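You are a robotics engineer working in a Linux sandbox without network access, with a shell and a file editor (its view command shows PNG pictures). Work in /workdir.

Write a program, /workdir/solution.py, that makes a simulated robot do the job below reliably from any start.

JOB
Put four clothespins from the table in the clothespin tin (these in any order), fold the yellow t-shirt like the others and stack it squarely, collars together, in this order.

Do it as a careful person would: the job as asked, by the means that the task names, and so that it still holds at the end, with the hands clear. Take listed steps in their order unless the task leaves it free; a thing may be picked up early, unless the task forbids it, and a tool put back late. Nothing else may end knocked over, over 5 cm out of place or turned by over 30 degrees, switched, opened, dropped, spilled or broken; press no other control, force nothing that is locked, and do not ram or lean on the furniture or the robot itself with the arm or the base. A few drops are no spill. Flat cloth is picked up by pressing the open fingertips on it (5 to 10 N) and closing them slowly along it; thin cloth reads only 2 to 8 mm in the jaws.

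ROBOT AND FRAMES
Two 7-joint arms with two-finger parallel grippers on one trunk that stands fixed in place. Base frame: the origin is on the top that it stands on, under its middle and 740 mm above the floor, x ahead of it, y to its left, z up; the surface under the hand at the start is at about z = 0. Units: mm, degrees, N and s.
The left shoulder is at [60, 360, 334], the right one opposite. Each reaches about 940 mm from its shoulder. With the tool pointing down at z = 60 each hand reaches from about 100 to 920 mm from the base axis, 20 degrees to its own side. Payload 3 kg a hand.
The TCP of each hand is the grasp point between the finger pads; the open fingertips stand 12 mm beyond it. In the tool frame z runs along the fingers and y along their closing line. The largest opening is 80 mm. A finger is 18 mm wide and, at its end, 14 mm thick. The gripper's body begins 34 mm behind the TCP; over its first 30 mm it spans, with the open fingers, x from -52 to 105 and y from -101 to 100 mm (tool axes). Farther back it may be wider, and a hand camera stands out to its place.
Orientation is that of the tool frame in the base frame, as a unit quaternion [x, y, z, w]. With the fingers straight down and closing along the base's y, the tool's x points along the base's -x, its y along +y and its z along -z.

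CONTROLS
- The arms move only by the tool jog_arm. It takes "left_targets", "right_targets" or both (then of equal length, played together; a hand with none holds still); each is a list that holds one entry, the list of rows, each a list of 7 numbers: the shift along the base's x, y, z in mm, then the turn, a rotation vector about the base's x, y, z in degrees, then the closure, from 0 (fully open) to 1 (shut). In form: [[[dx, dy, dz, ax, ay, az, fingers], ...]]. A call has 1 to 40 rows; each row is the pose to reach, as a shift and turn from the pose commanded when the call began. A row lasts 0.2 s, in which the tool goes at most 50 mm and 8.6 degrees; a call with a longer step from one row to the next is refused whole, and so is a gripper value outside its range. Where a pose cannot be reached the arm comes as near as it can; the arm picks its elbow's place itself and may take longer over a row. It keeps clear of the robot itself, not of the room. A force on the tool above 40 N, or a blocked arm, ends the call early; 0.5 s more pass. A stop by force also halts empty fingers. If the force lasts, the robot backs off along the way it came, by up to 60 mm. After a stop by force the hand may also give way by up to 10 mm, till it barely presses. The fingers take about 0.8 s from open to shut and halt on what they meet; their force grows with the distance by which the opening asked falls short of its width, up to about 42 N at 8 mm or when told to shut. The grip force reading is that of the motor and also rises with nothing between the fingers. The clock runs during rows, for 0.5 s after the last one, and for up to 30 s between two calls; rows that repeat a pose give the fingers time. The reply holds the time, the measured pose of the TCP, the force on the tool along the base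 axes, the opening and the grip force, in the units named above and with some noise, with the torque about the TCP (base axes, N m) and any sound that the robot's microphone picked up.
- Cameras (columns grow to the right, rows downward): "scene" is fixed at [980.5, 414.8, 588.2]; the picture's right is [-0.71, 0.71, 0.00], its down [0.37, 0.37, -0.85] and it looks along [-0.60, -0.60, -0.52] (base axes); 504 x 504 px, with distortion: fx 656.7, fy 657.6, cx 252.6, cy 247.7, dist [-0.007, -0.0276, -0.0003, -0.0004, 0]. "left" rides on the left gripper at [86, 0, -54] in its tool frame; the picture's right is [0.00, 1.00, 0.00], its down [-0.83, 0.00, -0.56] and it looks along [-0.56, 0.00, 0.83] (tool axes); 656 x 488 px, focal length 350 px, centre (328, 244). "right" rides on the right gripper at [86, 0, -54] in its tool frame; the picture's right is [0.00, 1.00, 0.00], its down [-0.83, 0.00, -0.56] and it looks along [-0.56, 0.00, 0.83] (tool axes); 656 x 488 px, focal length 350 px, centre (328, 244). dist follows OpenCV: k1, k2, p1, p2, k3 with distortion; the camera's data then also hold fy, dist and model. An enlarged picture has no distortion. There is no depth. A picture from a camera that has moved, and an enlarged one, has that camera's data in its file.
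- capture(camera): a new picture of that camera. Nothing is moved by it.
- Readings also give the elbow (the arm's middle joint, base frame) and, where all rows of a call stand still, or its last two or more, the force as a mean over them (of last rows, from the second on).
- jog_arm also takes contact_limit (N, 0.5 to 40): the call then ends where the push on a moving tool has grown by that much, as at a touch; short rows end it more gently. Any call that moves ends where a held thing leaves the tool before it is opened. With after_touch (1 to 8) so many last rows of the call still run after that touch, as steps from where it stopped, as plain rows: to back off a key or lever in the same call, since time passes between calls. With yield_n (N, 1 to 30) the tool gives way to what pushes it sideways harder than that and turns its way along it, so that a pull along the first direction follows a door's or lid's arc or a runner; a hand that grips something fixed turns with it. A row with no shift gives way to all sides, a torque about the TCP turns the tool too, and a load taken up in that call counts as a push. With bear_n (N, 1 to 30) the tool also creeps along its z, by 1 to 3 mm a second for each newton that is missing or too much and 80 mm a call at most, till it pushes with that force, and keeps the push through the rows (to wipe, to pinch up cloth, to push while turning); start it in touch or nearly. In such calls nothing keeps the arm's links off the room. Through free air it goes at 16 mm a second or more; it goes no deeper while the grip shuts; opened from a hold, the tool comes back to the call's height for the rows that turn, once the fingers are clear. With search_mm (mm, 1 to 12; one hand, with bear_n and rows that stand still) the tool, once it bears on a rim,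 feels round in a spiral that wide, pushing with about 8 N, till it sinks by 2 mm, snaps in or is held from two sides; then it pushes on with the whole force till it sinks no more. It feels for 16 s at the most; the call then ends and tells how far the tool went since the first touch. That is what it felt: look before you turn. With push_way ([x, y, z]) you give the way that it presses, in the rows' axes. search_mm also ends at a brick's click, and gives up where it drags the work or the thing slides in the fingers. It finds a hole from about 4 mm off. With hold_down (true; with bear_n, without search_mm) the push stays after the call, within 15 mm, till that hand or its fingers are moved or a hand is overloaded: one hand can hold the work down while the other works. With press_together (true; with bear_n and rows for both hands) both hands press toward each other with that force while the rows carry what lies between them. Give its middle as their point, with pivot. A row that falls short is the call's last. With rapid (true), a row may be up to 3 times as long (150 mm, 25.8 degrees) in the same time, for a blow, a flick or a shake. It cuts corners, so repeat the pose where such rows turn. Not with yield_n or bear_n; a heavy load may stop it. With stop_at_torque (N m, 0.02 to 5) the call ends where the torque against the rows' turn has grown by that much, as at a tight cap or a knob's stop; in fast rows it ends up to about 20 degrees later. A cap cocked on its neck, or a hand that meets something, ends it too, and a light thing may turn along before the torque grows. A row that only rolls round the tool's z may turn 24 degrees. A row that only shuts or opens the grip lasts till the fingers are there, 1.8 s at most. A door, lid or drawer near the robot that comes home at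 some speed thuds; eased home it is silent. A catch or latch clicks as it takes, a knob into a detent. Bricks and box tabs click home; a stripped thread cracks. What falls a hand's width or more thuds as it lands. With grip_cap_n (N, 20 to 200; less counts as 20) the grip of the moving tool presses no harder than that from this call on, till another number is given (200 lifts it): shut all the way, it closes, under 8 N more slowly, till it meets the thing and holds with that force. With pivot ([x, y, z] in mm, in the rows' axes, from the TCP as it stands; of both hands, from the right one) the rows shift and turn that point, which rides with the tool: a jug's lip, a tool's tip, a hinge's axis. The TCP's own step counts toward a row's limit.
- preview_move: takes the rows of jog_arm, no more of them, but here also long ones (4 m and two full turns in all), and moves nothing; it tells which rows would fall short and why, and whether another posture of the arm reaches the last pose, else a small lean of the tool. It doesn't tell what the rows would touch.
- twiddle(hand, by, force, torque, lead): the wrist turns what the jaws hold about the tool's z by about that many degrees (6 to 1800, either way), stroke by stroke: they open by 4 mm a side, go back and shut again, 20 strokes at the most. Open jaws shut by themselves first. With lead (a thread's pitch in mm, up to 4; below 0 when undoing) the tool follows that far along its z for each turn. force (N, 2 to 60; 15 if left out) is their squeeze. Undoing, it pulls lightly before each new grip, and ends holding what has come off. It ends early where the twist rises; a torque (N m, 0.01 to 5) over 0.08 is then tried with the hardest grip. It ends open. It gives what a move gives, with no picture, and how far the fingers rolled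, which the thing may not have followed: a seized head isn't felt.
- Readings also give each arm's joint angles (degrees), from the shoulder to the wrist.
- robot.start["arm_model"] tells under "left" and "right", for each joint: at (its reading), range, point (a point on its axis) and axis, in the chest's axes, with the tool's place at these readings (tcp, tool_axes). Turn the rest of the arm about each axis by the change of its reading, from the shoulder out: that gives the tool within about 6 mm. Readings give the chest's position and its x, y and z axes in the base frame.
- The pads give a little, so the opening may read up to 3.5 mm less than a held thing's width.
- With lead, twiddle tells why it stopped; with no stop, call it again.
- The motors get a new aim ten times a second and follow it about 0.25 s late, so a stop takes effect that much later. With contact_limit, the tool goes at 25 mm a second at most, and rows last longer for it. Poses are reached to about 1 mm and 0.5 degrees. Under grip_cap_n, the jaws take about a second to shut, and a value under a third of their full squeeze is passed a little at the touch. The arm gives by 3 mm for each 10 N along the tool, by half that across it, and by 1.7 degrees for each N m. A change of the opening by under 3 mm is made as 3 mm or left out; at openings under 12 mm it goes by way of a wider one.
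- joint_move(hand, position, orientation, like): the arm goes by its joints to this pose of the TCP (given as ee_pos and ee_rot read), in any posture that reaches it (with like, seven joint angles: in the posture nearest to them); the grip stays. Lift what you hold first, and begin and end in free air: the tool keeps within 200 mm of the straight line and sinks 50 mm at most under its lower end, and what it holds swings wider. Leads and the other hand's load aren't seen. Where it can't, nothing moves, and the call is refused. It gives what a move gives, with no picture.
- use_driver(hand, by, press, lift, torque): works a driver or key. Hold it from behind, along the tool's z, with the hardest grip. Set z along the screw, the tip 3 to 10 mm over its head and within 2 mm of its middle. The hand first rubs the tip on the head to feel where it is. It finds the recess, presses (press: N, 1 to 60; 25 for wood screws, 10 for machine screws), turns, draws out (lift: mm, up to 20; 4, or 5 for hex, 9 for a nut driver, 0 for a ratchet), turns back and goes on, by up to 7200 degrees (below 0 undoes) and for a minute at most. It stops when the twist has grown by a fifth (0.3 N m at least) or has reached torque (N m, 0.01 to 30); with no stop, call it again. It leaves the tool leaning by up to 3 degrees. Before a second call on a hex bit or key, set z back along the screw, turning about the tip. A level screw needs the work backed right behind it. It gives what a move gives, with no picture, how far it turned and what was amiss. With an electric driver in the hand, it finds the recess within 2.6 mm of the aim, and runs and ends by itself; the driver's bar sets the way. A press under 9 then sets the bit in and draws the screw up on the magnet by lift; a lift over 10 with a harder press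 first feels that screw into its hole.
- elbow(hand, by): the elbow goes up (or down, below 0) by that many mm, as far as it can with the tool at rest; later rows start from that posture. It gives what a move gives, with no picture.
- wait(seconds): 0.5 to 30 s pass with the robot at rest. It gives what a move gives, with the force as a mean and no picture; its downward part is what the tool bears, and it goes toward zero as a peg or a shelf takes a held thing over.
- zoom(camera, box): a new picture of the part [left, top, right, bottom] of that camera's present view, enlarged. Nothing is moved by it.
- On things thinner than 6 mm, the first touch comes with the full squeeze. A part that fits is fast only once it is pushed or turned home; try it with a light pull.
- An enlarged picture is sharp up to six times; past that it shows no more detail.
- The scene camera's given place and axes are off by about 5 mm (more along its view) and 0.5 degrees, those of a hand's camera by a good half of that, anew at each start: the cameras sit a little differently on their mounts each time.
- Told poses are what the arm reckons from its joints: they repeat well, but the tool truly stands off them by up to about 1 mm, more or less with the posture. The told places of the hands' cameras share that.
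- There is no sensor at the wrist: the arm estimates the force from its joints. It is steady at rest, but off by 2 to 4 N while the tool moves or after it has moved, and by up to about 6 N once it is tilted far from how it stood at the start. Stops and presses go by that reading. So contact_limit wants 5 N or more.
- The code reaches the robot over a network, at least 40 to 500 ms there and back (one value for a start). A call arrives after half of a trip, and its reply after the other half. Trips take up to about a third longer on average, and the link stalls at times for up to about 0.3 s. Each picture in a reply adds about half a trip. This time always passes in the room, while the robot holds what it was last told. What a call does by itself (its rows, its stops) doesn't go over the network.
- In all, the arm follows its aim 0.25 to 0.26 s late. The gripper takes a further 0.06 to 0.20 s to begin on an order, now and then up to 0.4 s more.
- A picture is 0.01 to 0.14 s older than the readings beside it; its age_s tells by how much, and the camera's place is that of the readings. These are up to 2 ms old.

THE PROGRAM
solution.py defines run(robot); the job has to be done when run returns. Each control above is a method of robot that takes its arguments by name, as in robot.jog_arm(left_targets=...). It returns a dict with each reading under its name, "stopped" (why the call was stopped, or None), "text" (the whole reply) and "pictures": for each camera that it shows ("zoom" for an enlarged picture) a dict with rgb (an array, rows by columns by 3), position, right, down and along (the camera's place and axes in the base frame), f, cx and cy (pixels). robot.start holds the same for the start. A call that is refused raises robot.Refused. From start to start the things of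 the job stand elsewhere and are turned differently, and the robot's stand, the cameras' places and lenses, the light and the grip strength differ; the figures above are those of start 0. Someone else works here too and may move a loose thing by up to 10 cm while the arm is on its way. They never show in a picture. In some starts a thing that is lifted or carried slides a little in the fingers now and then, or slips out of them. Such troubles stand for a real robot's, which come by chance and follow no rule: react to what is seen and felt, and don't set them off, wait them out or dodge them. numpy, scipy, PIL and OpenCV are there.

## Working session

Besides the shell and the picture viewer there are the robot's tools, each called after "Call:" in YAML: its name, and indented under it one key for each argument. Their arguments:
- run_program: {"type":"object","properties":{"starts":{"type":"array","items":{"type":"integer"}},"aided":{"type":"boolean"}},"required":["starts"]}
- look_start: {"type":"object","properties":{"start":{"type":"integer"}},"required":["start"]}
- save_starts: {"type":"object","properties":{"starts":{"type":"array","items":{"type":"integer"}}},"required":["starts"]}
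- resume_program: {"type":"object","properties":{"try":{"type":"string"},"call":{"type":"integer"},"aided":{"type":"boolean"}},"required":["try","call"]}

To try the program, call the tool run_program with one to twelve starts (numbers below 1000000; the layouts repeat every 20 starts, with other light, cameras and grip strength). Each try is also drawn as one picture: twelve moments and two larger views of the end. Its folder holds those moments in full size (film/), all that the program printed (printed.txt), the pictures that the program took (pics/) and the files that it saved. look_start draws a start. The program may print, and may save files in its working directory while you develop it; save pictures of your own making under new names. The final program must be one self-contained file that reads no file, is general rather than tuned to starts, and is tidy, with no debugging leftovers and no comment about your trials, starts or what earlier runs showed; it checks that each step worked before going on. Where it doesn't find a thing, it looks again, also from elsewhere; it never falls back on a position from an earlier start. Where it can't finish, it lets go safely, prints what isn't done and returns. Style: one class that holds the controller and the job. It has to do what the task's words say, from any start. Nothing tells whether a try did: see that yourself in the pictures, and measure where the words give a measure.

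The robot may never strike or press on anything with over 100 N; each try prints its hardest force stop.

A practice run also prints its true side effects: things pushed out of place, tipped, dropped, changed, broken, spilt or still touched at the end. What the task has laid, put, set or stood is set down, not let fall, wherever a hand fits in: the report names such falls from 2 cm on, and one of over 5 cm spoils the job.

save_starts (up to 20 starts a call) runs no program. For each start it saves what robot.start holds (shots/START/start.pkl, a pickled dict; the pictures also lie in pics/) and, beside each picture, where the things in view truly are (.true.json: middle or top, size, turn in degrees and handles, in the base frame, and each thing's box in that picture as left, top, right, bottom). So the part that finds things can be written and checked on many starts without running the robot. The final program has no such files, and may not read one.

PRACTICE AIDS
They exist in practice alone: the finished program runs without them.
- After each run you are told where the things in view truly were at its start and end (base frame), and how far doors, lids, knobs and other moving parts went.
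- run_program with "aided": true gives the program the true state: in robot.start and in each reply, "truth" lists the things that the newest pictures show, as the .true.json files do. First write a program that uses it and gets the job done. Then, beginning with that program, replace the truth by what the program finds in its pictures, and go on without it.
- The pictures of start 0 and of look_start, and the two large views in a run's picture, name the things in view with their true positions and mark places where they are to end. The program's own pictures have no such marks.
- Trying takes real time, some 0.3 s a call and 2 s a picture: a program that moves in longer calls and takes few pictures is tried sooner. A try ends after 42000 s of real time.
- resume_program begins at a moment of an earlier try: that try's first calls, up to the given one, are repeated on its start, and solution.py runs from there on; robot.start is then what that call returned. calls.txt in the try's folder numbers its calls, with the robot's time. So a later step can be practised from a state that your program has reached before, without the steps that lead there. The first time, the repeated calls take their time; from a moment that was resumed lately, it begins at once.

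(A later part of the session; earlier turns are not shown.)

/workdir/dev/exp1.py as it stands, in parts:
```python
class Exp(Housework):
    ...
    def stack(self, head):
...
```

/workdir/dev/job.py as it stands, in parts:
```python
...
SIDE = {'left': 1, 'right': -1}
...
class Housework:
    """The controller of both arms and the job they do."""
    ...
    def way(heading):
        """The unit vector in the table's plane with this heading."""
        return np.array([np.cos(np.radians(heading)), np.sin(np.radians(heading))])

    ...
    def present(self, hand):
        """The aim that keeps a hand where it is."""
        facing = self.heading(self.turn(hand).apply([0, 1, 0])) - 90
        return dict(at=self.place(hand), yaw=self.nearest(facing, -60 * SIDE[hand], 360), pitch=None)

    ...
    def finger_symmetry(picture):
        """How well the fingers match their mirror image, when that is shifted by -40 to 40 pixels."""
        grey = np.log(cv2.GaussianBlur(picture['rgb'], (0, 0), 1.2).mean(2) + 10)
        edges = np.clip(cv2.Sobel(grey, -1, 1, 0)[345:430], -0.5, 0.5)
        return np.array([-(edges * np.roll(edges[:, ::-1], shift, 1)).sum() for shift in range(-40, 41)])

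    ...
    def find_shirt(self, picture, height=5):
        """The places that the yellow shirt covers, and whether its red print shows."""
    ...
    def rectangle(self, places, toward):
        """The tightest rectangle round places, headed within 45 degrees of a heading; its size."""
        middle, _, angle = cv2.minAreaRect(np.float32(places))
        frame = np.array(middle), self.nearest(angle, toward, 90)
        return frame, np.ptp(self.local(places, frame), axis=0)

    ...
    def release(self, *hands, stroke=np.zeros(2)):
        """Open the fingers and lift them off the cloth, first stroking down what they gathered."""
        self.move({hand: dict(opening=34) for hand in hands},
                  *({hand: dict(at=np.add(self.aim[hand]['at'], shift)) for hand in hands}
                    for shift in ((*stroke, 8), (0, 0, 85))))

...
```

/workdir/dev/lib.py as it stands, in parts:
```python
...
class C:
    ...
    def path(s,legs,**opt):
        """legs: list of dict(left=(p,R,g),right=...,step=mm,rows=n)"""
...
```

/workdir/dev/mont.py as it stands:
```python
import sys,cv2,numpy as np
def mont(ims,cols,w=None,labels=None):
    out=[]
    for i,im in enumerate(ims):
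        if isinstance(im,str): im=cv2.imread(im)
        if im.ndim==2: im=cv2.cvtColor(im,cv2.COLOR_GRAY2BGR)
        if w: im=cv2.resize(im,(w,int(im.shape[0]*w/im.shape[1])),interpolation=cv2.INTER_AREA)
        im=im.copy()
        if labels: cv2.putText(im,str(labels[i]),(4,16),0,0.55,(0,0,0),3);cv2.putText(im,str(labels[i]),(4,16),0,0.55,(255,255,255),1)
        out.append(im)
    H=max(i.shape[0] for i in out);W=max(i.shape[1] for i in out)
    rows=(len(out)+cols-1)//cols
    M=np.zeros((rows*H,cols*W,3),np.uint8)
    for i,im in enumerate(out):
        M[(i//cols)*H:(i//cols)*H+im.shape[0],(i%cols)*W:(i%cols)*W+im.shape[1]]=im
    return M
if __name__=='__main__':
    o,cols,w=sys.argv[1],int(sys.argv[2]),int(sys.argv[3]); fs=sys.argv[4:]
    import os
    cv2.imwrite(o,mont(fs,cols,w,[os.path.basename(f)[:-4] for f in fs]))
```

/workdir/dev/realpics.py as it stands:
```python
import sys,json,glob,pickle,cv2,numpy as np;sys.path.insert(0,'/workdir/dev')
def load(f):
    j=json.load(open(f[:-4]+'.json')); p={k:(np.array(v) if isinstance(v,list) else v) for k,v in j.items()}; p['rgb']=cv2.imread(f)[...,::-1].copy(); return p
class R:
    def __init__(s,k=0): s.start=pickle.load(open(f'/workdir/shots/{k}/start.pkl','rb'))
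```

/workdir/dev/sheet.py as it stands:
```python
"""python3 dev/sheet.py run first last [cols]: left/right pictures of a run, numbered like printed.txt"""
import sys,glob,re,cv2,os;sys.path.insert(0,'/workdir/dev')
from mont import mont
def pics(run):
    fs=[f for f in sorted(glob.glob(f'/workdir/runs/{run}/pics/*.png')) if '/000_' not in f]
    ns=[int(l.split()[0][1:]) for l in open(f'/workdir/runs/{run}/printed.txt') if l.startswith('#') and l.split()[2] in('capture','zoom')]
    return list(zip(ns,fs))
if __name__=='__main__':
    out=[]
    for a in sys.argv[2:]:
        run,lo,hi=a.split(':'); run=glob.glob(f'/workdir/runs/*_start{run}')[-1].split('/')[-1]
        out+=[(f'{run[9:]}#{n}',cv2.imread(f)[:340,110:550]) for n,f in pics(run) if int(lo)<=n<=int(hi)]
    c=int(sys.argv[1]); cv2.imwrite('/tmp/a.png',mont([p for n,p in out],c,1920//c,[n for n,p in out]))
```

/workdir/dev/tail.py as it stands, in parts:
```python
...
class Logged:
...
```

Call:
run_program:
  starts: [181,183,185,187,189,190,191,192,196,197,198,199]

```text
start 181: the program ran to its end; ended at 483 s after 184 calls; force stops 0; side effects: none; picture: runs/021_start181/film.png
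truly, at the start (base frame, mm): clothespin middle [606.0, -206.0, 8.0], turned -1.0 degrees; pin tin top [383.0, -157.0, 4.0], turned 93.0 degrees; clothespin middle [637.0, -244.0, 8.0], turned 4.0 degrees; clothespin middle [605.0, -65.0, 8.0], turned -11.0 degrees; clothespin middle [506.0, -245.0, 8.0], turned 66.0 degrees; yellow t-shirt middle [501.0, 173.0, 34.0], its own corners (two of the hem, then the upper outer ends) [[432.0, 173.0, 2.0], [489.0, 173.0, 1.0], [530.0, 79.0, 1.0], [442.0, 255.0, 5.0]], the middle of its top edge [592.0, 168.0, 2.0], 21% lying open; clothespin tin middle [383.0, -157.0, 25.0], turned 93.0 degrees
truly, at the end (base frame, mm): clothespin middle [389.0, -157.0, 12.0], turned 93.0 degrees; pin tin top [381.0, -158.0, 4.0], turned 93.0 degrees; clothespin middle [370.0, -157.0, 12.0], turned 94.0 degrees; clothespin middle [390.0, -157.0, 28.0], turned 94.0 degrees; clothespin middle [370.0, -157.0, 28.0], turned 93.0 degrees; yellow t-shirt middle [496.0, 528.0, 55.0], its own corners (two of the hem, then the upper outer ends) [[443.0, 486.0, 56.0], [417.0, 498.0, 52.0], [449.0, 507.0, 67.0], [450.0, 540.0, 52.0]], the middle of its top edge [410.0, 473.0, 43.0], 28% lying open; folded blue t-shirt middle [493.0, 529.0, 31.0], turned 115.0 degrees; folded green t-shirt middle [484.0, 522.0, 10.0], turned 115.0 degrees; clothespin tin middle [381.0, -158.0, 25.0], turned 93.0 degrees

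start 183: the program ran to its end; ended at 430 s after 173 calls; force stops 0; side effects: none; picture: runs/021_start183/film.png
truly, at the start (base frame, mm): clothespin middle [641.0, -240.0, 8.0], turned -7.0 degrees; pin tin top [379.0, -204.0, 4.0], turned 67.0 degrees; clothespin middle [647.0, -148.0, 8.0], turned 12.0 degrees; clothespin middle [630.0, -196.0, 8.0], turned 6.0 degrees; clothespin middle [512.0, -199.0, 8.0], turned 108.0 degrees; yellow t-shirt middle [489.0, 167.0, 34.0], its own corners (two of the hem, then the upper outer ends) [[558.0, 167.0, 2.0], [501.0, 167.0, 1.0], [460.0, 261.0, 1.0], [548.0, 85.0, 5.0]], the middle of its top edge [398.0, 172.0, 2.0], 21% lying open; clothespin tin middle [379.0, -204.0, 25.0], turned 67.0 degrees
truly, at the end (base frame, mm): clothespin middle [389.0, -211.0, 12.0], turned 68.0 degrees; pin tin top [380.0, -204.0, 4.0], turned 67.0 degrees; clothespin middle [365.0, -201.0, 12.0], turned 66.0 degrees; clothespin middle [388.0, -208.0, 28.0], turned 67.0 degrees; clothespin middle [371.0, -199.0, 28.0], turned 67.0 degrees; yellow t-shirt middle [595.0, 575.0, 54.0], its own corners (two of the hem, then the upper outer ends) [[530.0, 541.0, 50.0], [533.0, 596.0, 52.0], [545.0, 562.0, 66.0], [588.0, 572.0, 49.0]], the middle of its top edge [474.0, 591.0, 43.0], 30% lying open; clothespin tin middle [380.0, -204.0, 25.0], turned 67.0 degrees

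start 185: the program ran to its end; ended at 445 s after 187 calls; force stops 0; side effects: none; picture: runs/021_start185/film.png
truly, at the start (base frame, mm): clothespin middle [647.0, -223.0, 8.0], turned -14.0 degrees; pin tin top [377.0, -223.0, 4.0], turned 110.0 degrees; clothespin middle [653.0, -122.0, 8.0], turned 9.0 degrees; clothespin middle [509.0, -146.0, 8.0], turned 88.0 degrees; clothespin middle [658.0, -166.0, 8.0], turned 3.0 degrees; yellow t-shirt middle [499.0, 170.0, 34.0], its own corners (two of the hem, then the upper outer ends) [[491.0, 132.0, 2.0], [478.0, 189.0, 2.0], [487.0, 269.0, 1.0], [555.0, 133.0, 1.0]], the middle of its top edge [498.0, 208.0, 54.0], 18% lying open; clothespin tin middle [377.0, -223.0, 25.0], turned 110.0 degrees
truly, at the end (base frame, mm): clothespin middle [384.0, -221.0, 12.0], turned 108.0 degrees; pin tin top [374.0, -223.0, 4.0], turned 109.0 degrees; clothespin middle [365.0, -225.0, 12.0], turned 109.0 degrees; clothespin middle [381.0, -218.0, 28.0], turned 110.0 degrees; clothespin middle [365.0, -224.0, 28.0], turned 109.0 degrees; yellow t-shirt middle [496.0, 499.0, 54.0], its own corners (two of the hem, then the upper outer ends) [[439.0, 453.0, 51.0], [419.0, 483.0, 52.0], [461.0, 461.0, 60.0], [515.0, 450.0, 51.0]], the middle of its top edge [394.0, 452.0, 43.0], 28% lying open; folded blue t-shirt middle [489.0, 498.0, 31.0], turned 118.0 degrees; folded green t-shirt middle [482.0, 491.0, 10.0], turned 118.0 degrees; clothespin tin middle [374.0, -223.0, 25.0], turned 109.0 degrees
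Clothespins: a move fell short: stopped in row 6 (right hand): the held thing left the tool; the commanded pose is now the measured one

start 187: the program ran to its end; ended at 593 s after 234 calls; force stops 0; side effects: none; picture: runs/021_start187/film.png
truly, at the start (base frame, mm): clothespin middle [574.0, -52.0, 8.0], turned -33.0 degrees; pin tin top [435.0, -190.0, 4.0], turned 80.0 degrees; clothespin middle [649.0, -157.0, 8.0], turned -2.0 degrees; clothespin middle [626.0, -212.0, 8.0], turned -3.0 degrees; clothespin middle [539.0, -201.0, 8.0], turned 100.0 degrees; yellow t-shirt middle [491.0, 170.0, 34.0], its own corners (two of the hem, then the upper outer ends) [[499.0, 208.0, 2.0], [512.0, 151.0, 2.0], [503.0, 71.0, 1.0], [435.0, 207.0, 1.0]], the middle of its top edge [492.0, 132.0, 54.0], 18% lying open; clothespin tin middle [435.0, -190.0, 25.0], turned 80.0 degrees
truly, at the end (base frame, mm): clothespin middle [446.0, -195.0, 12.0], turned 79.0 degrees; pin tin top [437.0, -191.0, 4.0], turned 79.0 degrees; clothespin middle [428.0, -191.0, 12.0], turned 78.0 degrees; clothespin middle [446.0, -192.0, 28.0], turned 78.0 degrees; clothespin middle [429.0, -189.0, 28.0], turned 79.0 degrees; yellow t-shirt middle [541.0, 601.0, 54.0], its own corners (two of the hem, then the upper outer ends) [[469.0, 580.0, 47.0], [481.0, 602.0, 48.0], [472.0, 591.0, 63.0], [492.0, 649.0, 51.0]], the middle of its top edge [426.0, 563.0, 43.0], 28% lying open; clothespin tin middle [437.0, -191.0, 25.0], turned 79.0 degrees
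Spreading the shirt: that part of the shirt is out of reach
Spreading the shirt: that part of the shirt is out of reach
Spreading the shirt: that part of the shirt is out of reach
Spreading the shirt: that part of the shirt is out of reach

start 189: the program ran to its end; ended at 473 s after 171 calls; force stops 0; side effects: none; picture: runs/021_start189/film.png
truly, at the start (base frame, mm): clothespin middle [662.0, -247.0, 8.0], turned 8.0 degrees; pin tin top [389.0, -212.0, 4.0], turned 69.0 degrees; clothespin middle [574.0, -68.0, 8.0], turned -10.0 degrees; clothespin middle [534.0, -167.0, 8.0], turned 99.0 degrees; clothespin middle [649.0, -167.0, 8.0], turned 14.0 degrees; yellow t-shirt middle [499.0, 170.0, 34.0], its own corners (two of the hem, then the upper outer ends) [[491.0, 132.0, 2.0], [478.0, 189.0, 2.0], [487.0, 269.0, 1.0], [555.0, 133.0, 1.0]], the middle of its top edge [498.0, 208.0, 54.0], 18% lying open; clothespin tin middle [389.0, -212.0, 25.0], turned 69.0 degrees
truly, at the end (base frame, mm): clothespin middle [399.0, -216.0, 12.0], turned 67.0 degrees; pin tin top [391.0, -212.0, 4.0], turned 68.0 degrees; clothespin middle [382.0, -212.0, 12.0], turned 68.0 degrees; clothespin middle [399.0, -216.0, 28.0], turned 68.0 degrees; clothespin middle [381.0, -211.0, 28.0], turned 68.0 degrees; yellow t-shirt middle [511.0, 510.0, 55.0], its own corners (two of the hem, then the upper outer ends) [[444.0, 538.0, 51.0], [460.0, 561.0, 51.0], [534.0, 572.0, 51.0], [484.0, 483.0, 55.0]], the middle of its top edge [411.0, 567.0, 43.0], 28% lying open; folded blue t-shirt middle [501.0, 510.0, 31.0], turned 58.0 degrees; folded green t-shirt middle [490.0, 508.0, 10.0], turned 57.0 degrees; clothespin tin middle [391.0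, -212.0, 25.0], turned 68.0 degrees

start 190: the program ran to its end; ended at 293 s after 135 calls; force stops 0; side effects: pin tin was pushed out of place; picture: runs/021_start190/film.png
truly, at the start (base frame, mm): clothespin middle [638.0, -160.0, 8.0], turned -14.0 degrees; pin tin top [388.0, -138.0, 4.0], turned 64.0 degrees; clothespin middle [646.0, -63.0, 8.0], turned -12.0 degrees; clothespin middle [629.0, -228.0, 8.0], turned -13.0 degrees; clothespin middle [532.0, -125.0, 8.0], turned 77.0 degrees; yellow t-shirt middle [501.0, 173.0, 34.0], its own corners (two of the hem, then the upper outer ends) [[433.0, 173.0, 2.0], [489.0, 173.0, 1.0], [530.0, 79.0, 1.0], [442.0, 255.0, 5.0]], the middle of its top edge [592.0, 168.0, 2.0], 21% lying open; folded blue t-shirt middle [577.0, 472.0, 31.0], turned 101.0 degrees; folded green t-shirt middle [566.0, 460.0, 10.0], turned 99.0 degrees; clothespin tin middle [388.0, -138.0, 25.0], turned 64.0 degrees
truly, at the end (base frame, mm): clothespin middle [361.0, -358.0, 12.0], turned 1.0 degrees; pin tin top [364.0, -341.0, 4.0], turned 0.0 degrees; clothespin middle [363.0, -332.0, 12.0], turned -1.0 degrees; clothespin middle [364.0, -354.0, 28.0], turned -1.0 degrees; clothespin middle [359.0, -332.0, 28.0], turned 0.0 degrees; yellow t-shirt middle [283.0, 16.0, 14.0], its own corners (two of the hem, then the upper outer ends) [[216.0, 15.0, 8.0], [236.0, 63.0, 6.0], [223.0, -1.0, 32.0], [262.0, 67.0, 22.0]], the middle of its top edge [167.0, 12.0, 7.0], 26% lying open; clothespin tin middle [364.0, -341.0, 25.0], turned 0.0 degrees
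Folding the shirt: a move fell short: None
Not done: folding and stacking the shirt (a move fell short: None).
The hands could not be taken clear (a move fell short: None).
Not done: putting the tin back (a move fell short: None).
The hands could not be taken clear (a move fell short: None).
Not done: taking the hands clear (a move fell short: None).
The hands could not be taken clear (a move fell short: None).

start 191: the program ran to its end; ended at 450 s after 182 calls; force stops 0; side effects: none; picture: runs/021_start191/film.png
truly, at the start (base frame, mm): clothespin middle [624.0, -225.0, 8.0], turned -13.0 degrees; pin tin top [413.0, -118.0, 4.0], turned 93.0 degrees; clothespin middle [659.0, -161.0, 8.0], turned 0.0 degrees; clothespin middle [641.0, -76.0, 8.0], turned 15.0 degrees; clothespin middle [531.0, -114.0, 8.0], turned 57.0 degrees; yellow t-shirt middle [489.0, 167.0, 34.0], its own corners (two of the hem, then the upper outer ends) [[558.0, 167.0, 2.0], [501.0, 167.0, 1.0], [460.0, 260.0, 1.0], [548.0, 85.0, 5.0]], the middle of its top edge [398.0, 172.0, 2.0], 21% lying open; folded blue t-shirt middle [551.0, 457.0, 31.0], turned 75.0 degrees; folded green t-shirt middle [541.0, 457.0, 10.0], turned 72.0 degrees; clothespin tin middle [413.0, -118.0, 25.0], turned 93.0 degrees
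truly, at the end (base frame, mm): clothespin middle [418.0, -120.0, 12.0], turned 93.0 degrees; pin tin top [408.0, -119.0, 4.0], turned 93.0 degrees; clothespin middle [388.0, -122.0, 12.0], turned 92.0 degrees; clothespin middle [423.0, -121.0, 28.0], turned 92.0 degrees; clothespin middle [403.0, -122.0, 24.0], turned 93.0 degrees; yellow t-shirt middle [559.0, 460.0, 55.0], its own corners (two of the hem, then the upper outer ends) [[491.0, 462.0, 50.0], [502.0, 488.0, 56.0], [575.0, 528.0, 54.0], [545.0, 439.0, 52.0]], the middle of its top edge [444.0, 495.0, 40.0], 28% lying open; folded blue t-shirt middle [554.0, 459.0, 31.0], turned 73.0 degrees; folded green t-shirt middle [543.0, 460.0, 10.0], turned 73.0 degrees; clothespin tin middle [408.0, -119.0, 25.0], turned 93.0 degrees

start 192: the program ran to its end; ended at 488 s after 192 calls; force stops 0; side effects: none; picture: runs/021_start192/film.png
truly, at the start (base frame, mm): clothespin middle [528.0, -227.0, 8.0], turned 96.0 degrees; clothespin middle [624.0, -157.0, 8.0], turned -6.0 degrees; clothespin middle [658.0, -211.0, 8.0], turned 2.0 degrees; clothespin middle [610.0, -75.0, 8.0], turned 15.0 degrees; yellow t-shirt middle [501.0, 173.0, 34.0], its own corners (two of the hem, then the upper outer ends) [[432.0, 173.0, 2.0], [489.0, 173.0, 1.0], [530.0, 79.0, 1.0], [442.0, 255.0, 5.0]], the middle of its top edge [592.0, 168.0, 2.0], 21% lying open; clothespin tin middle [445.0, -176.0, 25.0], turned 83.0 degrees; folded blue t-shirt middle [548.0, 510.0, 31.0], turned 99.0 degrees; folded green t-shirt middle [537.0, 499.0, 10.0], turned 97.0 degrees
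truly, at the end (base frame, mm): clothespin middle [446.0, -177.0, 12.0], turned 84.0 degrees; pin tin top [438.0, -176.0, 4.0], turned 83.0 degrees; clothespin middle [429.0, -177.0, 12.0], turned 83.0 degrees; clothespin middle [445.0, -177.0, 28.0], turned 82.0 degrees; clothespin middle [428.0, -173.0, 28.0], turned 83.0 degrees; yellow t-shirt middle [558.0, 517.0, 56.0], its own corners (two of the hem, then the upper outer ends) [[475.0, 502.0, 48.0], [470.0, 530.0, 54.0], [536.0, 486.0, 62.0], [516.0, 509.0, 47.0]], the middle of its top edge [455.0, 501.0, 45.0], 25% lying open; folded blue t-shirt middle [552.0, 518.0, 31.0], turned 98.0 degrees; folded green t-shirt middle [537.0, 504.0, 10.0], turned 97.0 degrees; clothespin tin middle [438.0, -176.0, 25.0], turned 83.0 degrees

start 196: the program ran to its end; ended at 416 s after 181 calls; force stops 0; side effects: none; picture: runs/021_start196/film.png
truly, at the start (base frame, mm): clothespin middle [659.0, -78.0, 8.0], turned 11.0 degrees; clothespin middle [538.0, -121.0, 8.0], turned 128.0 degrees; clothespin middle [652.0, -158.0, 8.0], turned 5.0 degrees; clothespin middle [621.0, -226.0, 8.0], turned -20.0 degrees; yellow t-shirt middle [499.0, 170.0, 34.0], its own corners (two of the hem, then the upper outer ends) [[491.0, 132.0, 2.0], [478.0, 189.0, 2.0], [487.0, 269.0, 1.0], [555.0, 133.0, 1.0]], the middle of its top edge [498.0, 208.0, 54.0], 18% lying open; clothespin tin middle [392.0, -152.0, 25.0], turned 117.0 degrees
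truly, at the end (base frame, mm): clothespin middle [404.0, -147.0, 12.0], turned 117.0 degrees; pin tin top [395.0, -151.0, 4.0], turned 117.0 degrees; clothespin middle [385.0, -156.0, 12.0], turned 116.0 degrees; clothespin middle [405.0, -147.0, 28.0], turned 118.0 degrees; clothespin middle [387.0, -155.0, 28.0], turned 118.0 degrees; yellow t-shirt middle [481.0, 551.0, 56.0], its own corners (two of the hem, then the upper outer ends) [[410.0, 497.0, 54.0], [387.0, 541.0, 50.0], [450.0, 507.0, 54.0], [482.0, 554.0, 47.0]], the middle of its top edge [389.0, 508.0, 48.0], 25% lying open; folded green t-shirt middle [468.0, 543.0, 10.0], turned 113.0 degrees; clothespin tin middle [395.0, -151.0, 25.0], turned 117.0 degrees

start 197: the program ran to its end; ended at 402 s after 173 calls; force stops 0; side effects: none; picture: runs/021_start197/film.png
truly, at the start (base frame, mm): clothespin middle [572.0, -54.0, 8.0], turned 18.0 degrees; pin tin top [404.0, -249.0, 4.0], turned 107.0 degrees; clothespin middle [507.0, -207.0, 8.0], turned 71.0 degrees; clothespin middle [646.0, -218.0, 8.0], turned 6.0 degrees; clothespin middle [624.0, -154.0, 8.0], turned -6.0 degrees; yellow t-shirt middle [499.0, 170.0, 34.0], its own corners (two of the hem, then the upper outer ends) [[491.0, 132.0, 2.0], [478.0, 189.0, 2.0], [487.0, 269.0, 1.0], [555.0, 133.0, 1.0]], the middle of its top edge [498.0, 208.0, 54.0], 18% lying open; clothespin tin middle [404.0, -249.0, 25.0], turned 107.0 degrees; folded blue t-shirt middle [585.0, 539.0, 31.0], turned 97.0 degrees; folded green t-shirt middle [573.0, 530.0, 10.0], turned 94.0 degrees
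truly, at the end (base frame, mm): clothespin middle [415.0, -246.0, 12.0], turned 110.0 degrees; pin tin top [408.0, -249.0, 4.0], turned 109.0 degrees; clothespin middle [399.0, -253.0, 12.0], turned 109.0 degrees; clothespin middle [416.0, -246.0, 28.0], turned 109.0 degrees; clothespin middle [398.0, -251.0, 28.0], turned 108.0 degrees; yellow t-shirt middle [597.0, 549.0, 54.0], its own corners (two of the hem, then the upper outer ends) [[519.0, 523.0, 52.0], [520.0, 572.0, 50.0], [568.0, 607.0, 50.0], [604.0, 544.0, 47.0]], the middle of its top edge [485.0, 539.0, 43.0], 27% lying open; clothespin tin middle [408.0, -249.0, 25.0], turned 109.0 degrees; folded blue t-shirt middle [589.0, 544.0, 31.0], turned 96.0 degrees; folded green t-shirt middle [575.0, 534.0, 10.0], turned 95.0 degrees

start 198: the program ran to its end; ended at 525 s after 205 calls; force stops 0; side effects: none; picture: runs/021_start198/film.png
truly, at the start (base frame, mm): clothespin middle [651.0, -229.0, 8.0], turned 1.0 degrees; pin tin top [390.0, -162.0, 4.0], turned 123.0 degrees; clothespin middle [561.0, -196.0, 8.0], turned 89.0 degrees; clothespin middle [662.0, -181.0, 8.0], turned -5.0 degrees; clothespin middle [632.0, -89.0, 8.0], turned 19.0 degrees; yellow t-shirt middle [491.0, 170.0, 34.0], its own corners (two of the hem, then the upper outer ends) [[499.0, 208.0, 2.0], [512.0, 151.0, 2.0], [503.0, 71.0, 1.0], [435.0, 207.0, 1.0]], the middle of its top edge [492.0, 132.0, 54.0], 18% lying open; clothespin tin middle [390.0, -162.0, 25.0], turned 123.0 degrees; folded blue t-shirt middle [509.0, 458.0, 31.0], turned 114.0 degrees; folded green t-shirt middle [501.0, 452.0, 10.0], turned 112.0 degrees
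truly, at the end (base frame, mm): pin tin top [391.0, -164.0, 4.0], turned 124.0 degrees; clothespin middle [384.0, -170.0, 12.0], turned 124.0 degrees; clothespin middle [400.0, -160.0, 28.0], turned 124.0 degrees; clothespin middle [387.0, -174.0, 28.0], turned 124.0 degrees; yellow t-shirt middle [515.0, 465.0, 54.0], its own corners (two of the hem, then the upper outer ends) [[442.0, 415.0, 53.0], [434.0, 469.0, 55.0], [474.0, 497.0, 50.0], [492.0, 473.0, 51.0]], the middle of its top edge [417.0, 419.0, 43.0], 28% lying open; folded blue t-shirt middle [509.0, 459.0, 31.0], turned 113.0 degrees; folded green t-shirt middle [500.0, 452.0, 10.0], turned 112.0 degrees; clothespin tin middle [391.0, -164.0, 25.0], turned 124.0 degrees
Clothespins: a move fell short: stopped in row 5 (right hand): the held thing left the tool; the commanded pose is now the measured one

start 199: the program ran to its end; ended at 798 s after 296 calls; force stops 0; side effects: none; picture: runs/021_start199/film.png
truly, at the start (base frame, mm): clothespin middle [647.0, -70.0, 8.0], turned 9.0 degrees; clothespin middle [631.0, -166.0, 8.0], turned 3.0 degrees; clothespin middle [662.0, -223.0, 8.0], turned 4.0 degrees; clothespin middle [513.0, -185.0, 8.0], turned 79.0 degrees; yellow t-shirt middle [491.0, 170.0, 34.0], its own corners (two of the hem, then the upper outer ends) [[499.0, 208.0, 2.0], [512.0, 151.0, 2.0], [503.0, 71.0, 1.0], [435.0, 207.0, 1.0]], the middle of its top edge [492.0, 132.0, 54.0], 18% lying open; clothespin tin middle [420.0, -228.0, 25.0], turned 86.0 degrees; folded blue t-shirt middle [487.0, 453.0, 31.0], turned 78.0 degrees; folded green t-shirt middle [477.0, 454.0, 10.0], turned 75.0 degrees
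truly, at the end (base frame, mm): clothespin middle [434.0, -234.0, 12.0], turned 85.0 degrees; pin tin top [423.0, -230.0, 4.0], turned 84.0 degrees; clothespin middle [413.0, -230.0, 12.0], turned 84.0 degrees; clothespin middle [433.0, -232.0, 28.0], turned 83.0 degrees; clothespin middle [415.0, -233.0, 28.0], turned 83.0 degrees; yellow t-shirt middle [497.0, 455.0, 56.0], its own corners (two of the hem, then the upper outer ends) [[408.0, 441.0, 64.0], [416.0, 504.0, 56.0], [504.0, 481.0, 54.0], [507.0, 410.0, 52.0]], the middle of its top edge [396.0, 478.0, 44.0], 25% lying open; folded blue t-shirt middle [492.0, 458.0, 31.0], turned 76.0 degrees; folded green t-shirt middle [481.0, 459.0, 10.0], turned 76.0 degrees; clothespin tin middle [423.0, -230.0, 25.0], turned 84.0 degrees
```

```bash
cd /workdir; tail -25 runs/021_start190/calls.txt; cat runs/021_start190/printed.txt; ls runs/021_start190/pics | tail -6; head -12 runs/021_start181/calls.txt; ls runs/021_start181/pics | head
```

```text
111 227.6 s capture
112 234.2 s jog_arm
113 237.0 s jog_arm
114 239.3 s jog_arm
115 246.2 s jog_arm
116 249.9 s jog_arm
117 252.5 s jog_arm
118 252.6 s capture
119 256.9 s jog_arm
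120 259.2 s jog_arm
121 263.0 s jog_arm
122 264.9 s jog_arm
123 267.9 s jog_arm
124 270.3 s jog_arm
125 270.5 s capture
126 275.4 s jog_arm
127 278.5 s jog_arm
128 282.6 s jog_arm
129 284.7 s jog_arm
130 285.9 s jog_arm
131 286.8 s jog_arm
132 289.6 s jog_arm
133 291.0 s jog_arm
134 292.2 s jog_arm
135 293.3 s jog_arm
Folding the shirt: a move fell short: None
Not done: folding and stacking the shirt (a move fell short: None).
The hands could not be taken clear (a move fell short: None).
Not done: putting the tin back (a move fell short: None).
The hands could not be taken clear (a move fell short: None).
Not done: taking the hands clear (a move fell short: None).
The hands could not be taken clear (a move fell short: None).
140_left.json
140_left.png
149_left.json
149_left.png
157_left.json
157_left.png
1 3.0 s jog_arm
2 3.3 s capture
3 7.1 s jog_arm
4 7.4 s capture
5 8.6 s jog_arm
6 9.5 s jog_arm
7 10.9 s jog_arm
8 12.1 s jog_arm
9 15.9 s jog_arm
10 16.2 s capture
11 17.8 s jog_arm
12 20.3 s jog_arm
000_left.json
000_left.png
000_right.json
000_right.png
000_scene.json
000_scene.png
002_right.json
002_right.png
005_right.json
005_right.png
```

View /workdir/runs/021_start190/film.png

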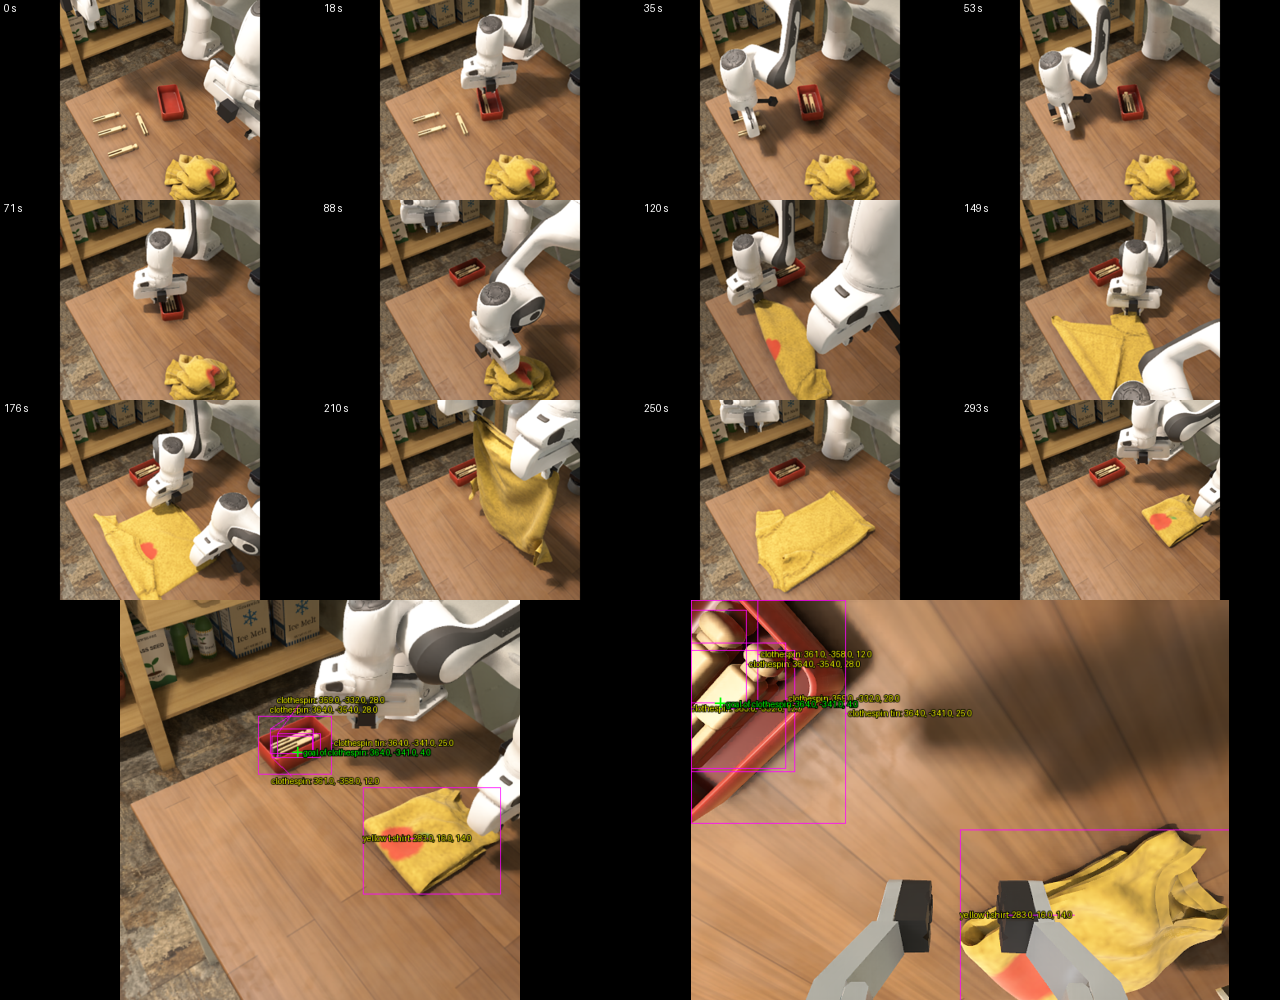

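```bash
cd /workdir; python3 - <<'E'
s=open('dev/sheet.py').read()
a=s.index("    ns=[int(l"); b=s.index("    return list(zip")
s=s[:a]+"    ns=[int(l.split()[0]) for l in open(f'/workdir/runs/{run}/calls.txt') if l.split()[-1] in('capture','zoom')]\n"+s[b:]
open('dev/sheet.py','w').write(s)
E
cat > dev/finals.py <<'E'
"""python3 dev/finals.py RUNNO: top view of each try's last look at the stack (and the one just after laying)"""
import sys,glob,cv2,numpy as np;sys.path.insert(0,'/workdir/dev')
from sheet import pics
from realpics import load
from mont import mont
G={};exec(open('/workdir/dev/job.py').read(),G);H=G['Housework']
h=H.__new__(H);h.tin=(np.array([365.,-347]),0)
ims=[];lab=[]
for run in sorted(glob.glob(f'/workdir/runs/{sys.argv[1]}_*')):
    P=[(n,f) for n,f in pics(run.split('/')[-1]) if 'left' in f]
    shift=(sum(H.finger_symmetry(load(f)) for n,f in P[:8]).argmax()-41)/2*105/350
    n,f=P[-1]; p=load(f); p['position']=p['position']-p['right']*shift; z=54
    c=h.find_shirt(p,z)[0]; fr,size=h.rectangle(c,180)
    g=np.stack(np.meshgrid(np.arange(160,-160,-.7),np.arange(160,-160,-.7),indexing='ij'),-1)
    w=fr[0]+g[...,:1]*h.way(fr[1])+g[...,1:]*h.way(fr[1]+90)
    r=np.dstack([w,np.full(w.shape[:2],z)])-p['position']; d=r@p['along']
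    im=cv2.remap(p['rgb'],np.float32(p['cx']+p['f']*(r@p['right'])/d),np.float32(p['cy']+p['f']*(r@p['down'])/d),cv2.INTER_CUBIC)[...,::-1].copy()
    m=im.shape[0]/2; cv2.rectangle(im,(int(m-94.5/.7),int(m-114.5/.7)),(int(m+94.5/.7),int(m+114.5/.7)),(255,0,255),1)
    t=f"{run.split('start')[1]}#{n} {size[0]:.0f}x{size[1]:.0f} fill {len(c)*4/size.prod():.2f} at {fr[0][0]:.0f},{fr[0][1]:.0f} h{fr[1]:.0f}"; print(t)
    ims.append(im); lab.append(t)
cv2.imwrite('/tmp/a.png',mont(ims,4,458,lab))
E
rm -f /tmp/a.png; python3 dev/finals.py 021
```

```text
181#174 223x206 fill 0.91 at 491,525 h208
183#163 245x197 fill 0.93 at 573,577 h174
185#177 233x180 fill 0.93 at 486,497 h208
187#223 239x190 fill 0.90 at 528,595 h191
189#162 235x184 fill 0.92 at 501,517 h147
190#125 401x161 fill 0.95 at 460,19 h178
191#172 232x180 fill 0.94 at 548,461 h161
192#183 222x187 fill 0.94 at 549,522 h187
196#171 220x182 fill 0.92 at 476,553 h205
197#164 231x190 fill 0.94 at 585,546 h185
198#195 228x192 fill 0.91 at 512,459 h204
199#287 219x184 fill 0.92 at 494,459 h167
```

View /tmp/a.png

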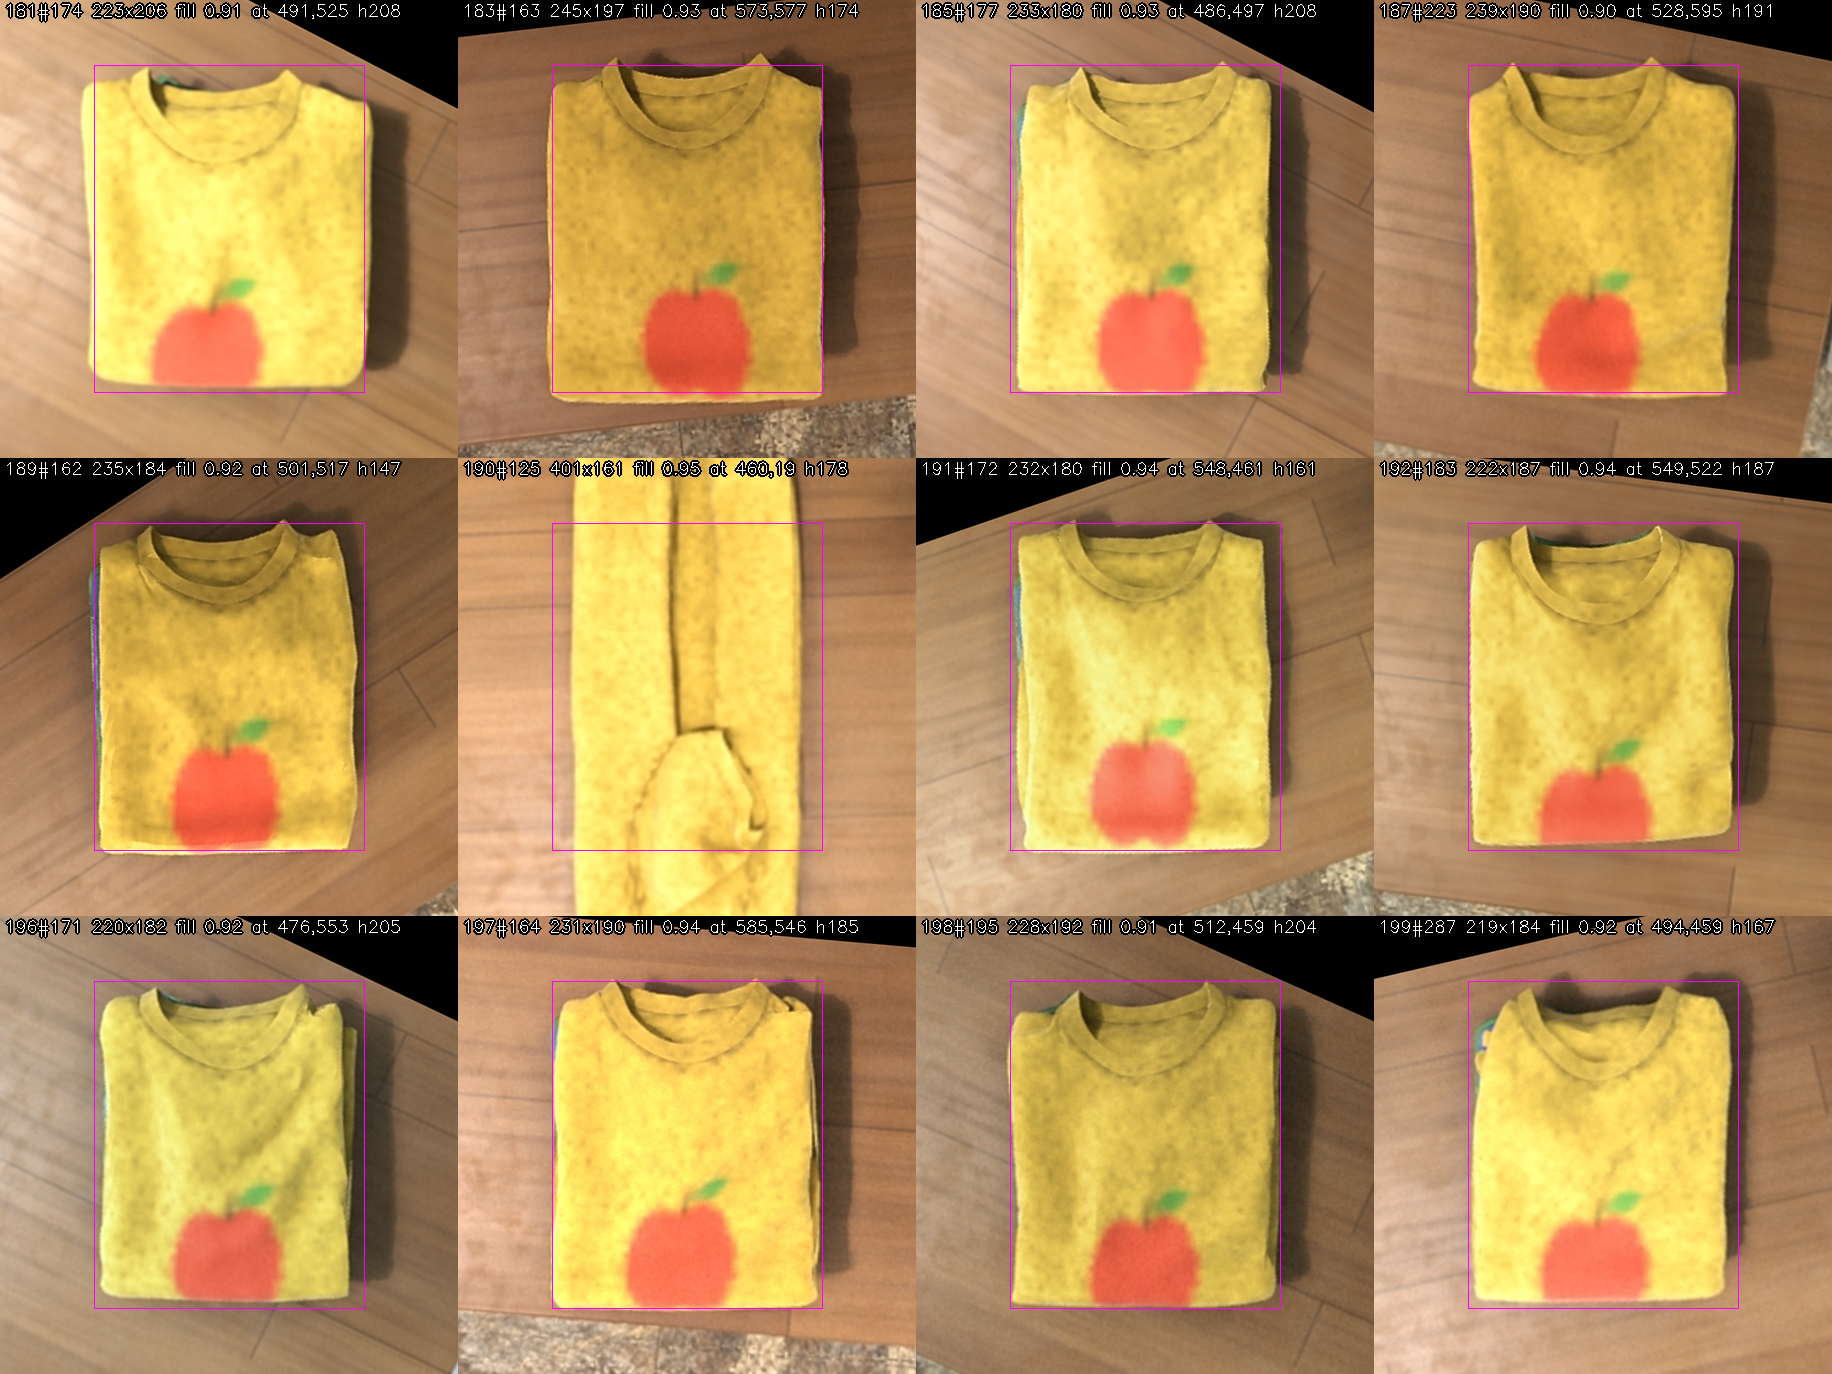

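```bash
cd /workdir; cat > dev/exp17.py <<'E'


def run(robot):
    r = Logged(robot); h = Housework.__new__(Housework)
    h.robot = r; h.now = robot.start; h.errors = RuntimeError, robot.Refused
    print(robot.start['text']); print(robot.start.get('arm_model'))
    h.aim = {hand: dict(h.present(hand), opening=0.0, pitch=0) for hand in SIDE}
    print(h.aim)
    for d in ((0, 0, 85), (30, 0, 85), (60, 0, 85), (0, -30, 85), (0, 40, 85), (-46, 0, 8)):
        for hand in SIDE:
            print('PREVIEW', hand, d, robot.preview_move(**{hand + '_targets': [[[*d, 0, 0, 0, 1]]]})['text'])
    for f in (lambda: h.release(*SIDE, stroke=np.array([-46., 1.5])), h.let_go, h.let_go):
        try: f()
        except h.errors as e: print('ERR', e)
        print(h.now['text'])
E
cat dev/job.py dev/tail.py dev/exp17.py > solution.py
```

```text
(no output)
```

Call:
resume_program:
  try: "021_start190"
  call: 128

```text
start 190: the program ran to its end; ended at 289 s after 15 calls; force stops 0; side effects: pin tin was pushed out of place; picture: runs/022_start190/film.png
truly, at the start (base frame, mm): clothespin middle [638.0, -160.0, 8.0], turned -14.0 degrees; pin tin top [388.0, -138.0, 4.0], turned 64.0 degrees; clothespin middle [646.0, -63.0, 8.0], turned -12.0 degrees; clothespin middle [629.0, -228.0, 8.0], turned -13.0 degrees; clothespin middle [532.0, -125.0, 8.0], turned 77.0 degrees; yellow t-shirt middle [501.0, 173.0, 34.0], its own corners (two of the hem, then the upper outer ends) [[433.0, 173.0, 2.0], [489.0, 173.0, 1.0], [530.0, 79.0, 1.0], [442.0, 255.0, 5.0]], the middle of its top edge [592.0, 168.0, 2.0], 21% lying open; folded blue t-shirt middle [577.0, 472.0, 31.0], turned 101.0 degrees; folded green t-shirt middle [566.0, 460.0,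 10.0], turned 99.0 degrees; clothespin tin middle [388.0, -138.0, 25.0], turned 64.0 degrees
truly, at the end (base frame, mm): clothespin middle [361.0, -358.0, 12.0], turned 1.0 degrees; clothespin middle [363.0, -332.0, 12.0], turned -1.0 degrees; clothespin middle [364.0, -354.0, 28.0], turned -1.0 degrees; clothespin middle [359.0, -332.0, 28.0], turned 0.0 degrees; yellow t-shirt middle [283.0, 16.0, 14.0], its own corners (two of the hem, then the upper outer ends) [[216.0, 15.0, 8.0], [236.0, 63.0, 6.0], [223.0, -1.0, 32.0], [262.0, 67.0, 22.0]], the middle of its top edge [168.0, 10.0, 2.0], 26% lying open; clothespin tin middle [364.0, -341.0, 25.0], turned 0.0 degrees
. 168.   7.  17. -26.]  left hand out of reach, approached as far as the arm can: row 1 (row 1: joint 4 at its end (1 is at the shoulder); short by 30.0 mm and 2.0 degrees)
ERR a move fell short: None
clock: 288.3
left_ee_pos: [180.7, 94.8, 68.4]
left_ee_rot: [0.709, 0.705, 0.0, 0.0]
left_wrist_force: [0.1, -0.8, 0.0]
left_torque: [0.15, -0.1, 0.06]
left_grip_width: 34.3
left_grip_force: 0.0
left_joint angles: [-13.7, 1.6, 74.4, 173.8, -15.4, 6.0, -14.3]
left_elbow: [109.0, 290.1, 649.2]
left hand out of reach, approached as far as the arm can: row 1 (row 1: joint 4 at its end (1 is at the shoulder); short by 30.0 mm and 2.0 degrees)
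right_ee_pos: [175.6, -51.3, 103.5]
right_ee_rot: [-0.706, 0.708, 0.001, -0.002]
right_wrist_force: [-1.3, 0.9, -0.9]
right_torque: [-0.08, -0.32, 0.09]
right_grip_width: 33.5
right_grip_force: 0.0
right_joint angles: [49.2, -5.3, 22.4, 168.5, 7.4, 16.6, -25.5]
right_elbow: [66.9, -304.0, 656.1]
left joints allow a turn about the tool's z of: [10.0, -130.0]
right joints allow a turn about the tool's z of: [150.0, -190.0]
chest position: [0.1, -0.1, 334.0]
chest axes: [[1.0, 0.0, 0.0], [0.0, 1.0, 0.0], [0.0, 0.0, 1.0]]
#3 let_go jog_arm real1 t=289.2 2r  L[181.  95.  70.] w34.3 F[ 1. -0. -1.] j[-26.   2.  85. 174. -21.   7. -10.] R[176. -51. 116.] w33.5 F[-1.  1.  1.] j[ 50.  -9.  22. 169.  10.  20. -27.]  left hand out of reach, approached as far as the arm can: row 1 (row 1: joint 4 at its end (1 is at the shoulder); short by 30.0 mm and 2.0 degrees)
ERR a move fell short: None
clock: 289.2
left_ee_pos: [180.8, 94.6, 70.1]
left_ee_rot: [0.709, 0.705, 0.001, 0.001]
left_wrist_force: [0.6, -0.4, -0.7]
left_torque: [0.07, 0.0, 0.01]
left_grip_width: 34.3
left_grip_force: 0.0
left_joint angles: [-26.4, 2.4, 85.2, 173.5, -21.4, 6.7, -10.2]
left_elbow: [115.0, 295.0, 649.0]
left hand out of reach, approached as far as the arm can: row 1 (row 1: joint 4 at its end (1 is at the shoulder); short by 30.0 mm and 2.0 degrees)
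right_ee_pos: [175.6, -51.2, 116.3]
right_ee_rot: [-0.706, 0.708, 0.0, -0.001]
right_wrist_force: [-1.0, 1.2, 1.2]
right_torque: [-0.14, -0.19, -0.15]
right_grip_width: 33.5
right_grip_force: 0.1
right_joint angles: [50.3, -8.6, 21.9, 168.6, 9.8, 19.7, -27.0]
right_elbow: [55.0, -318.1, 658.3]
left joints allow a turn about the tool's z of: [20.0, -130.0]
right joints allow a turn about the tool's z of: [80.0, -190.0]
chest position: [0.1, -0.1, 334.0]
chest axes: [[1.0, 0.0, 0.0], [0.0, 1.0, 0.0], [0.0, 0.0, 1.0]]
```

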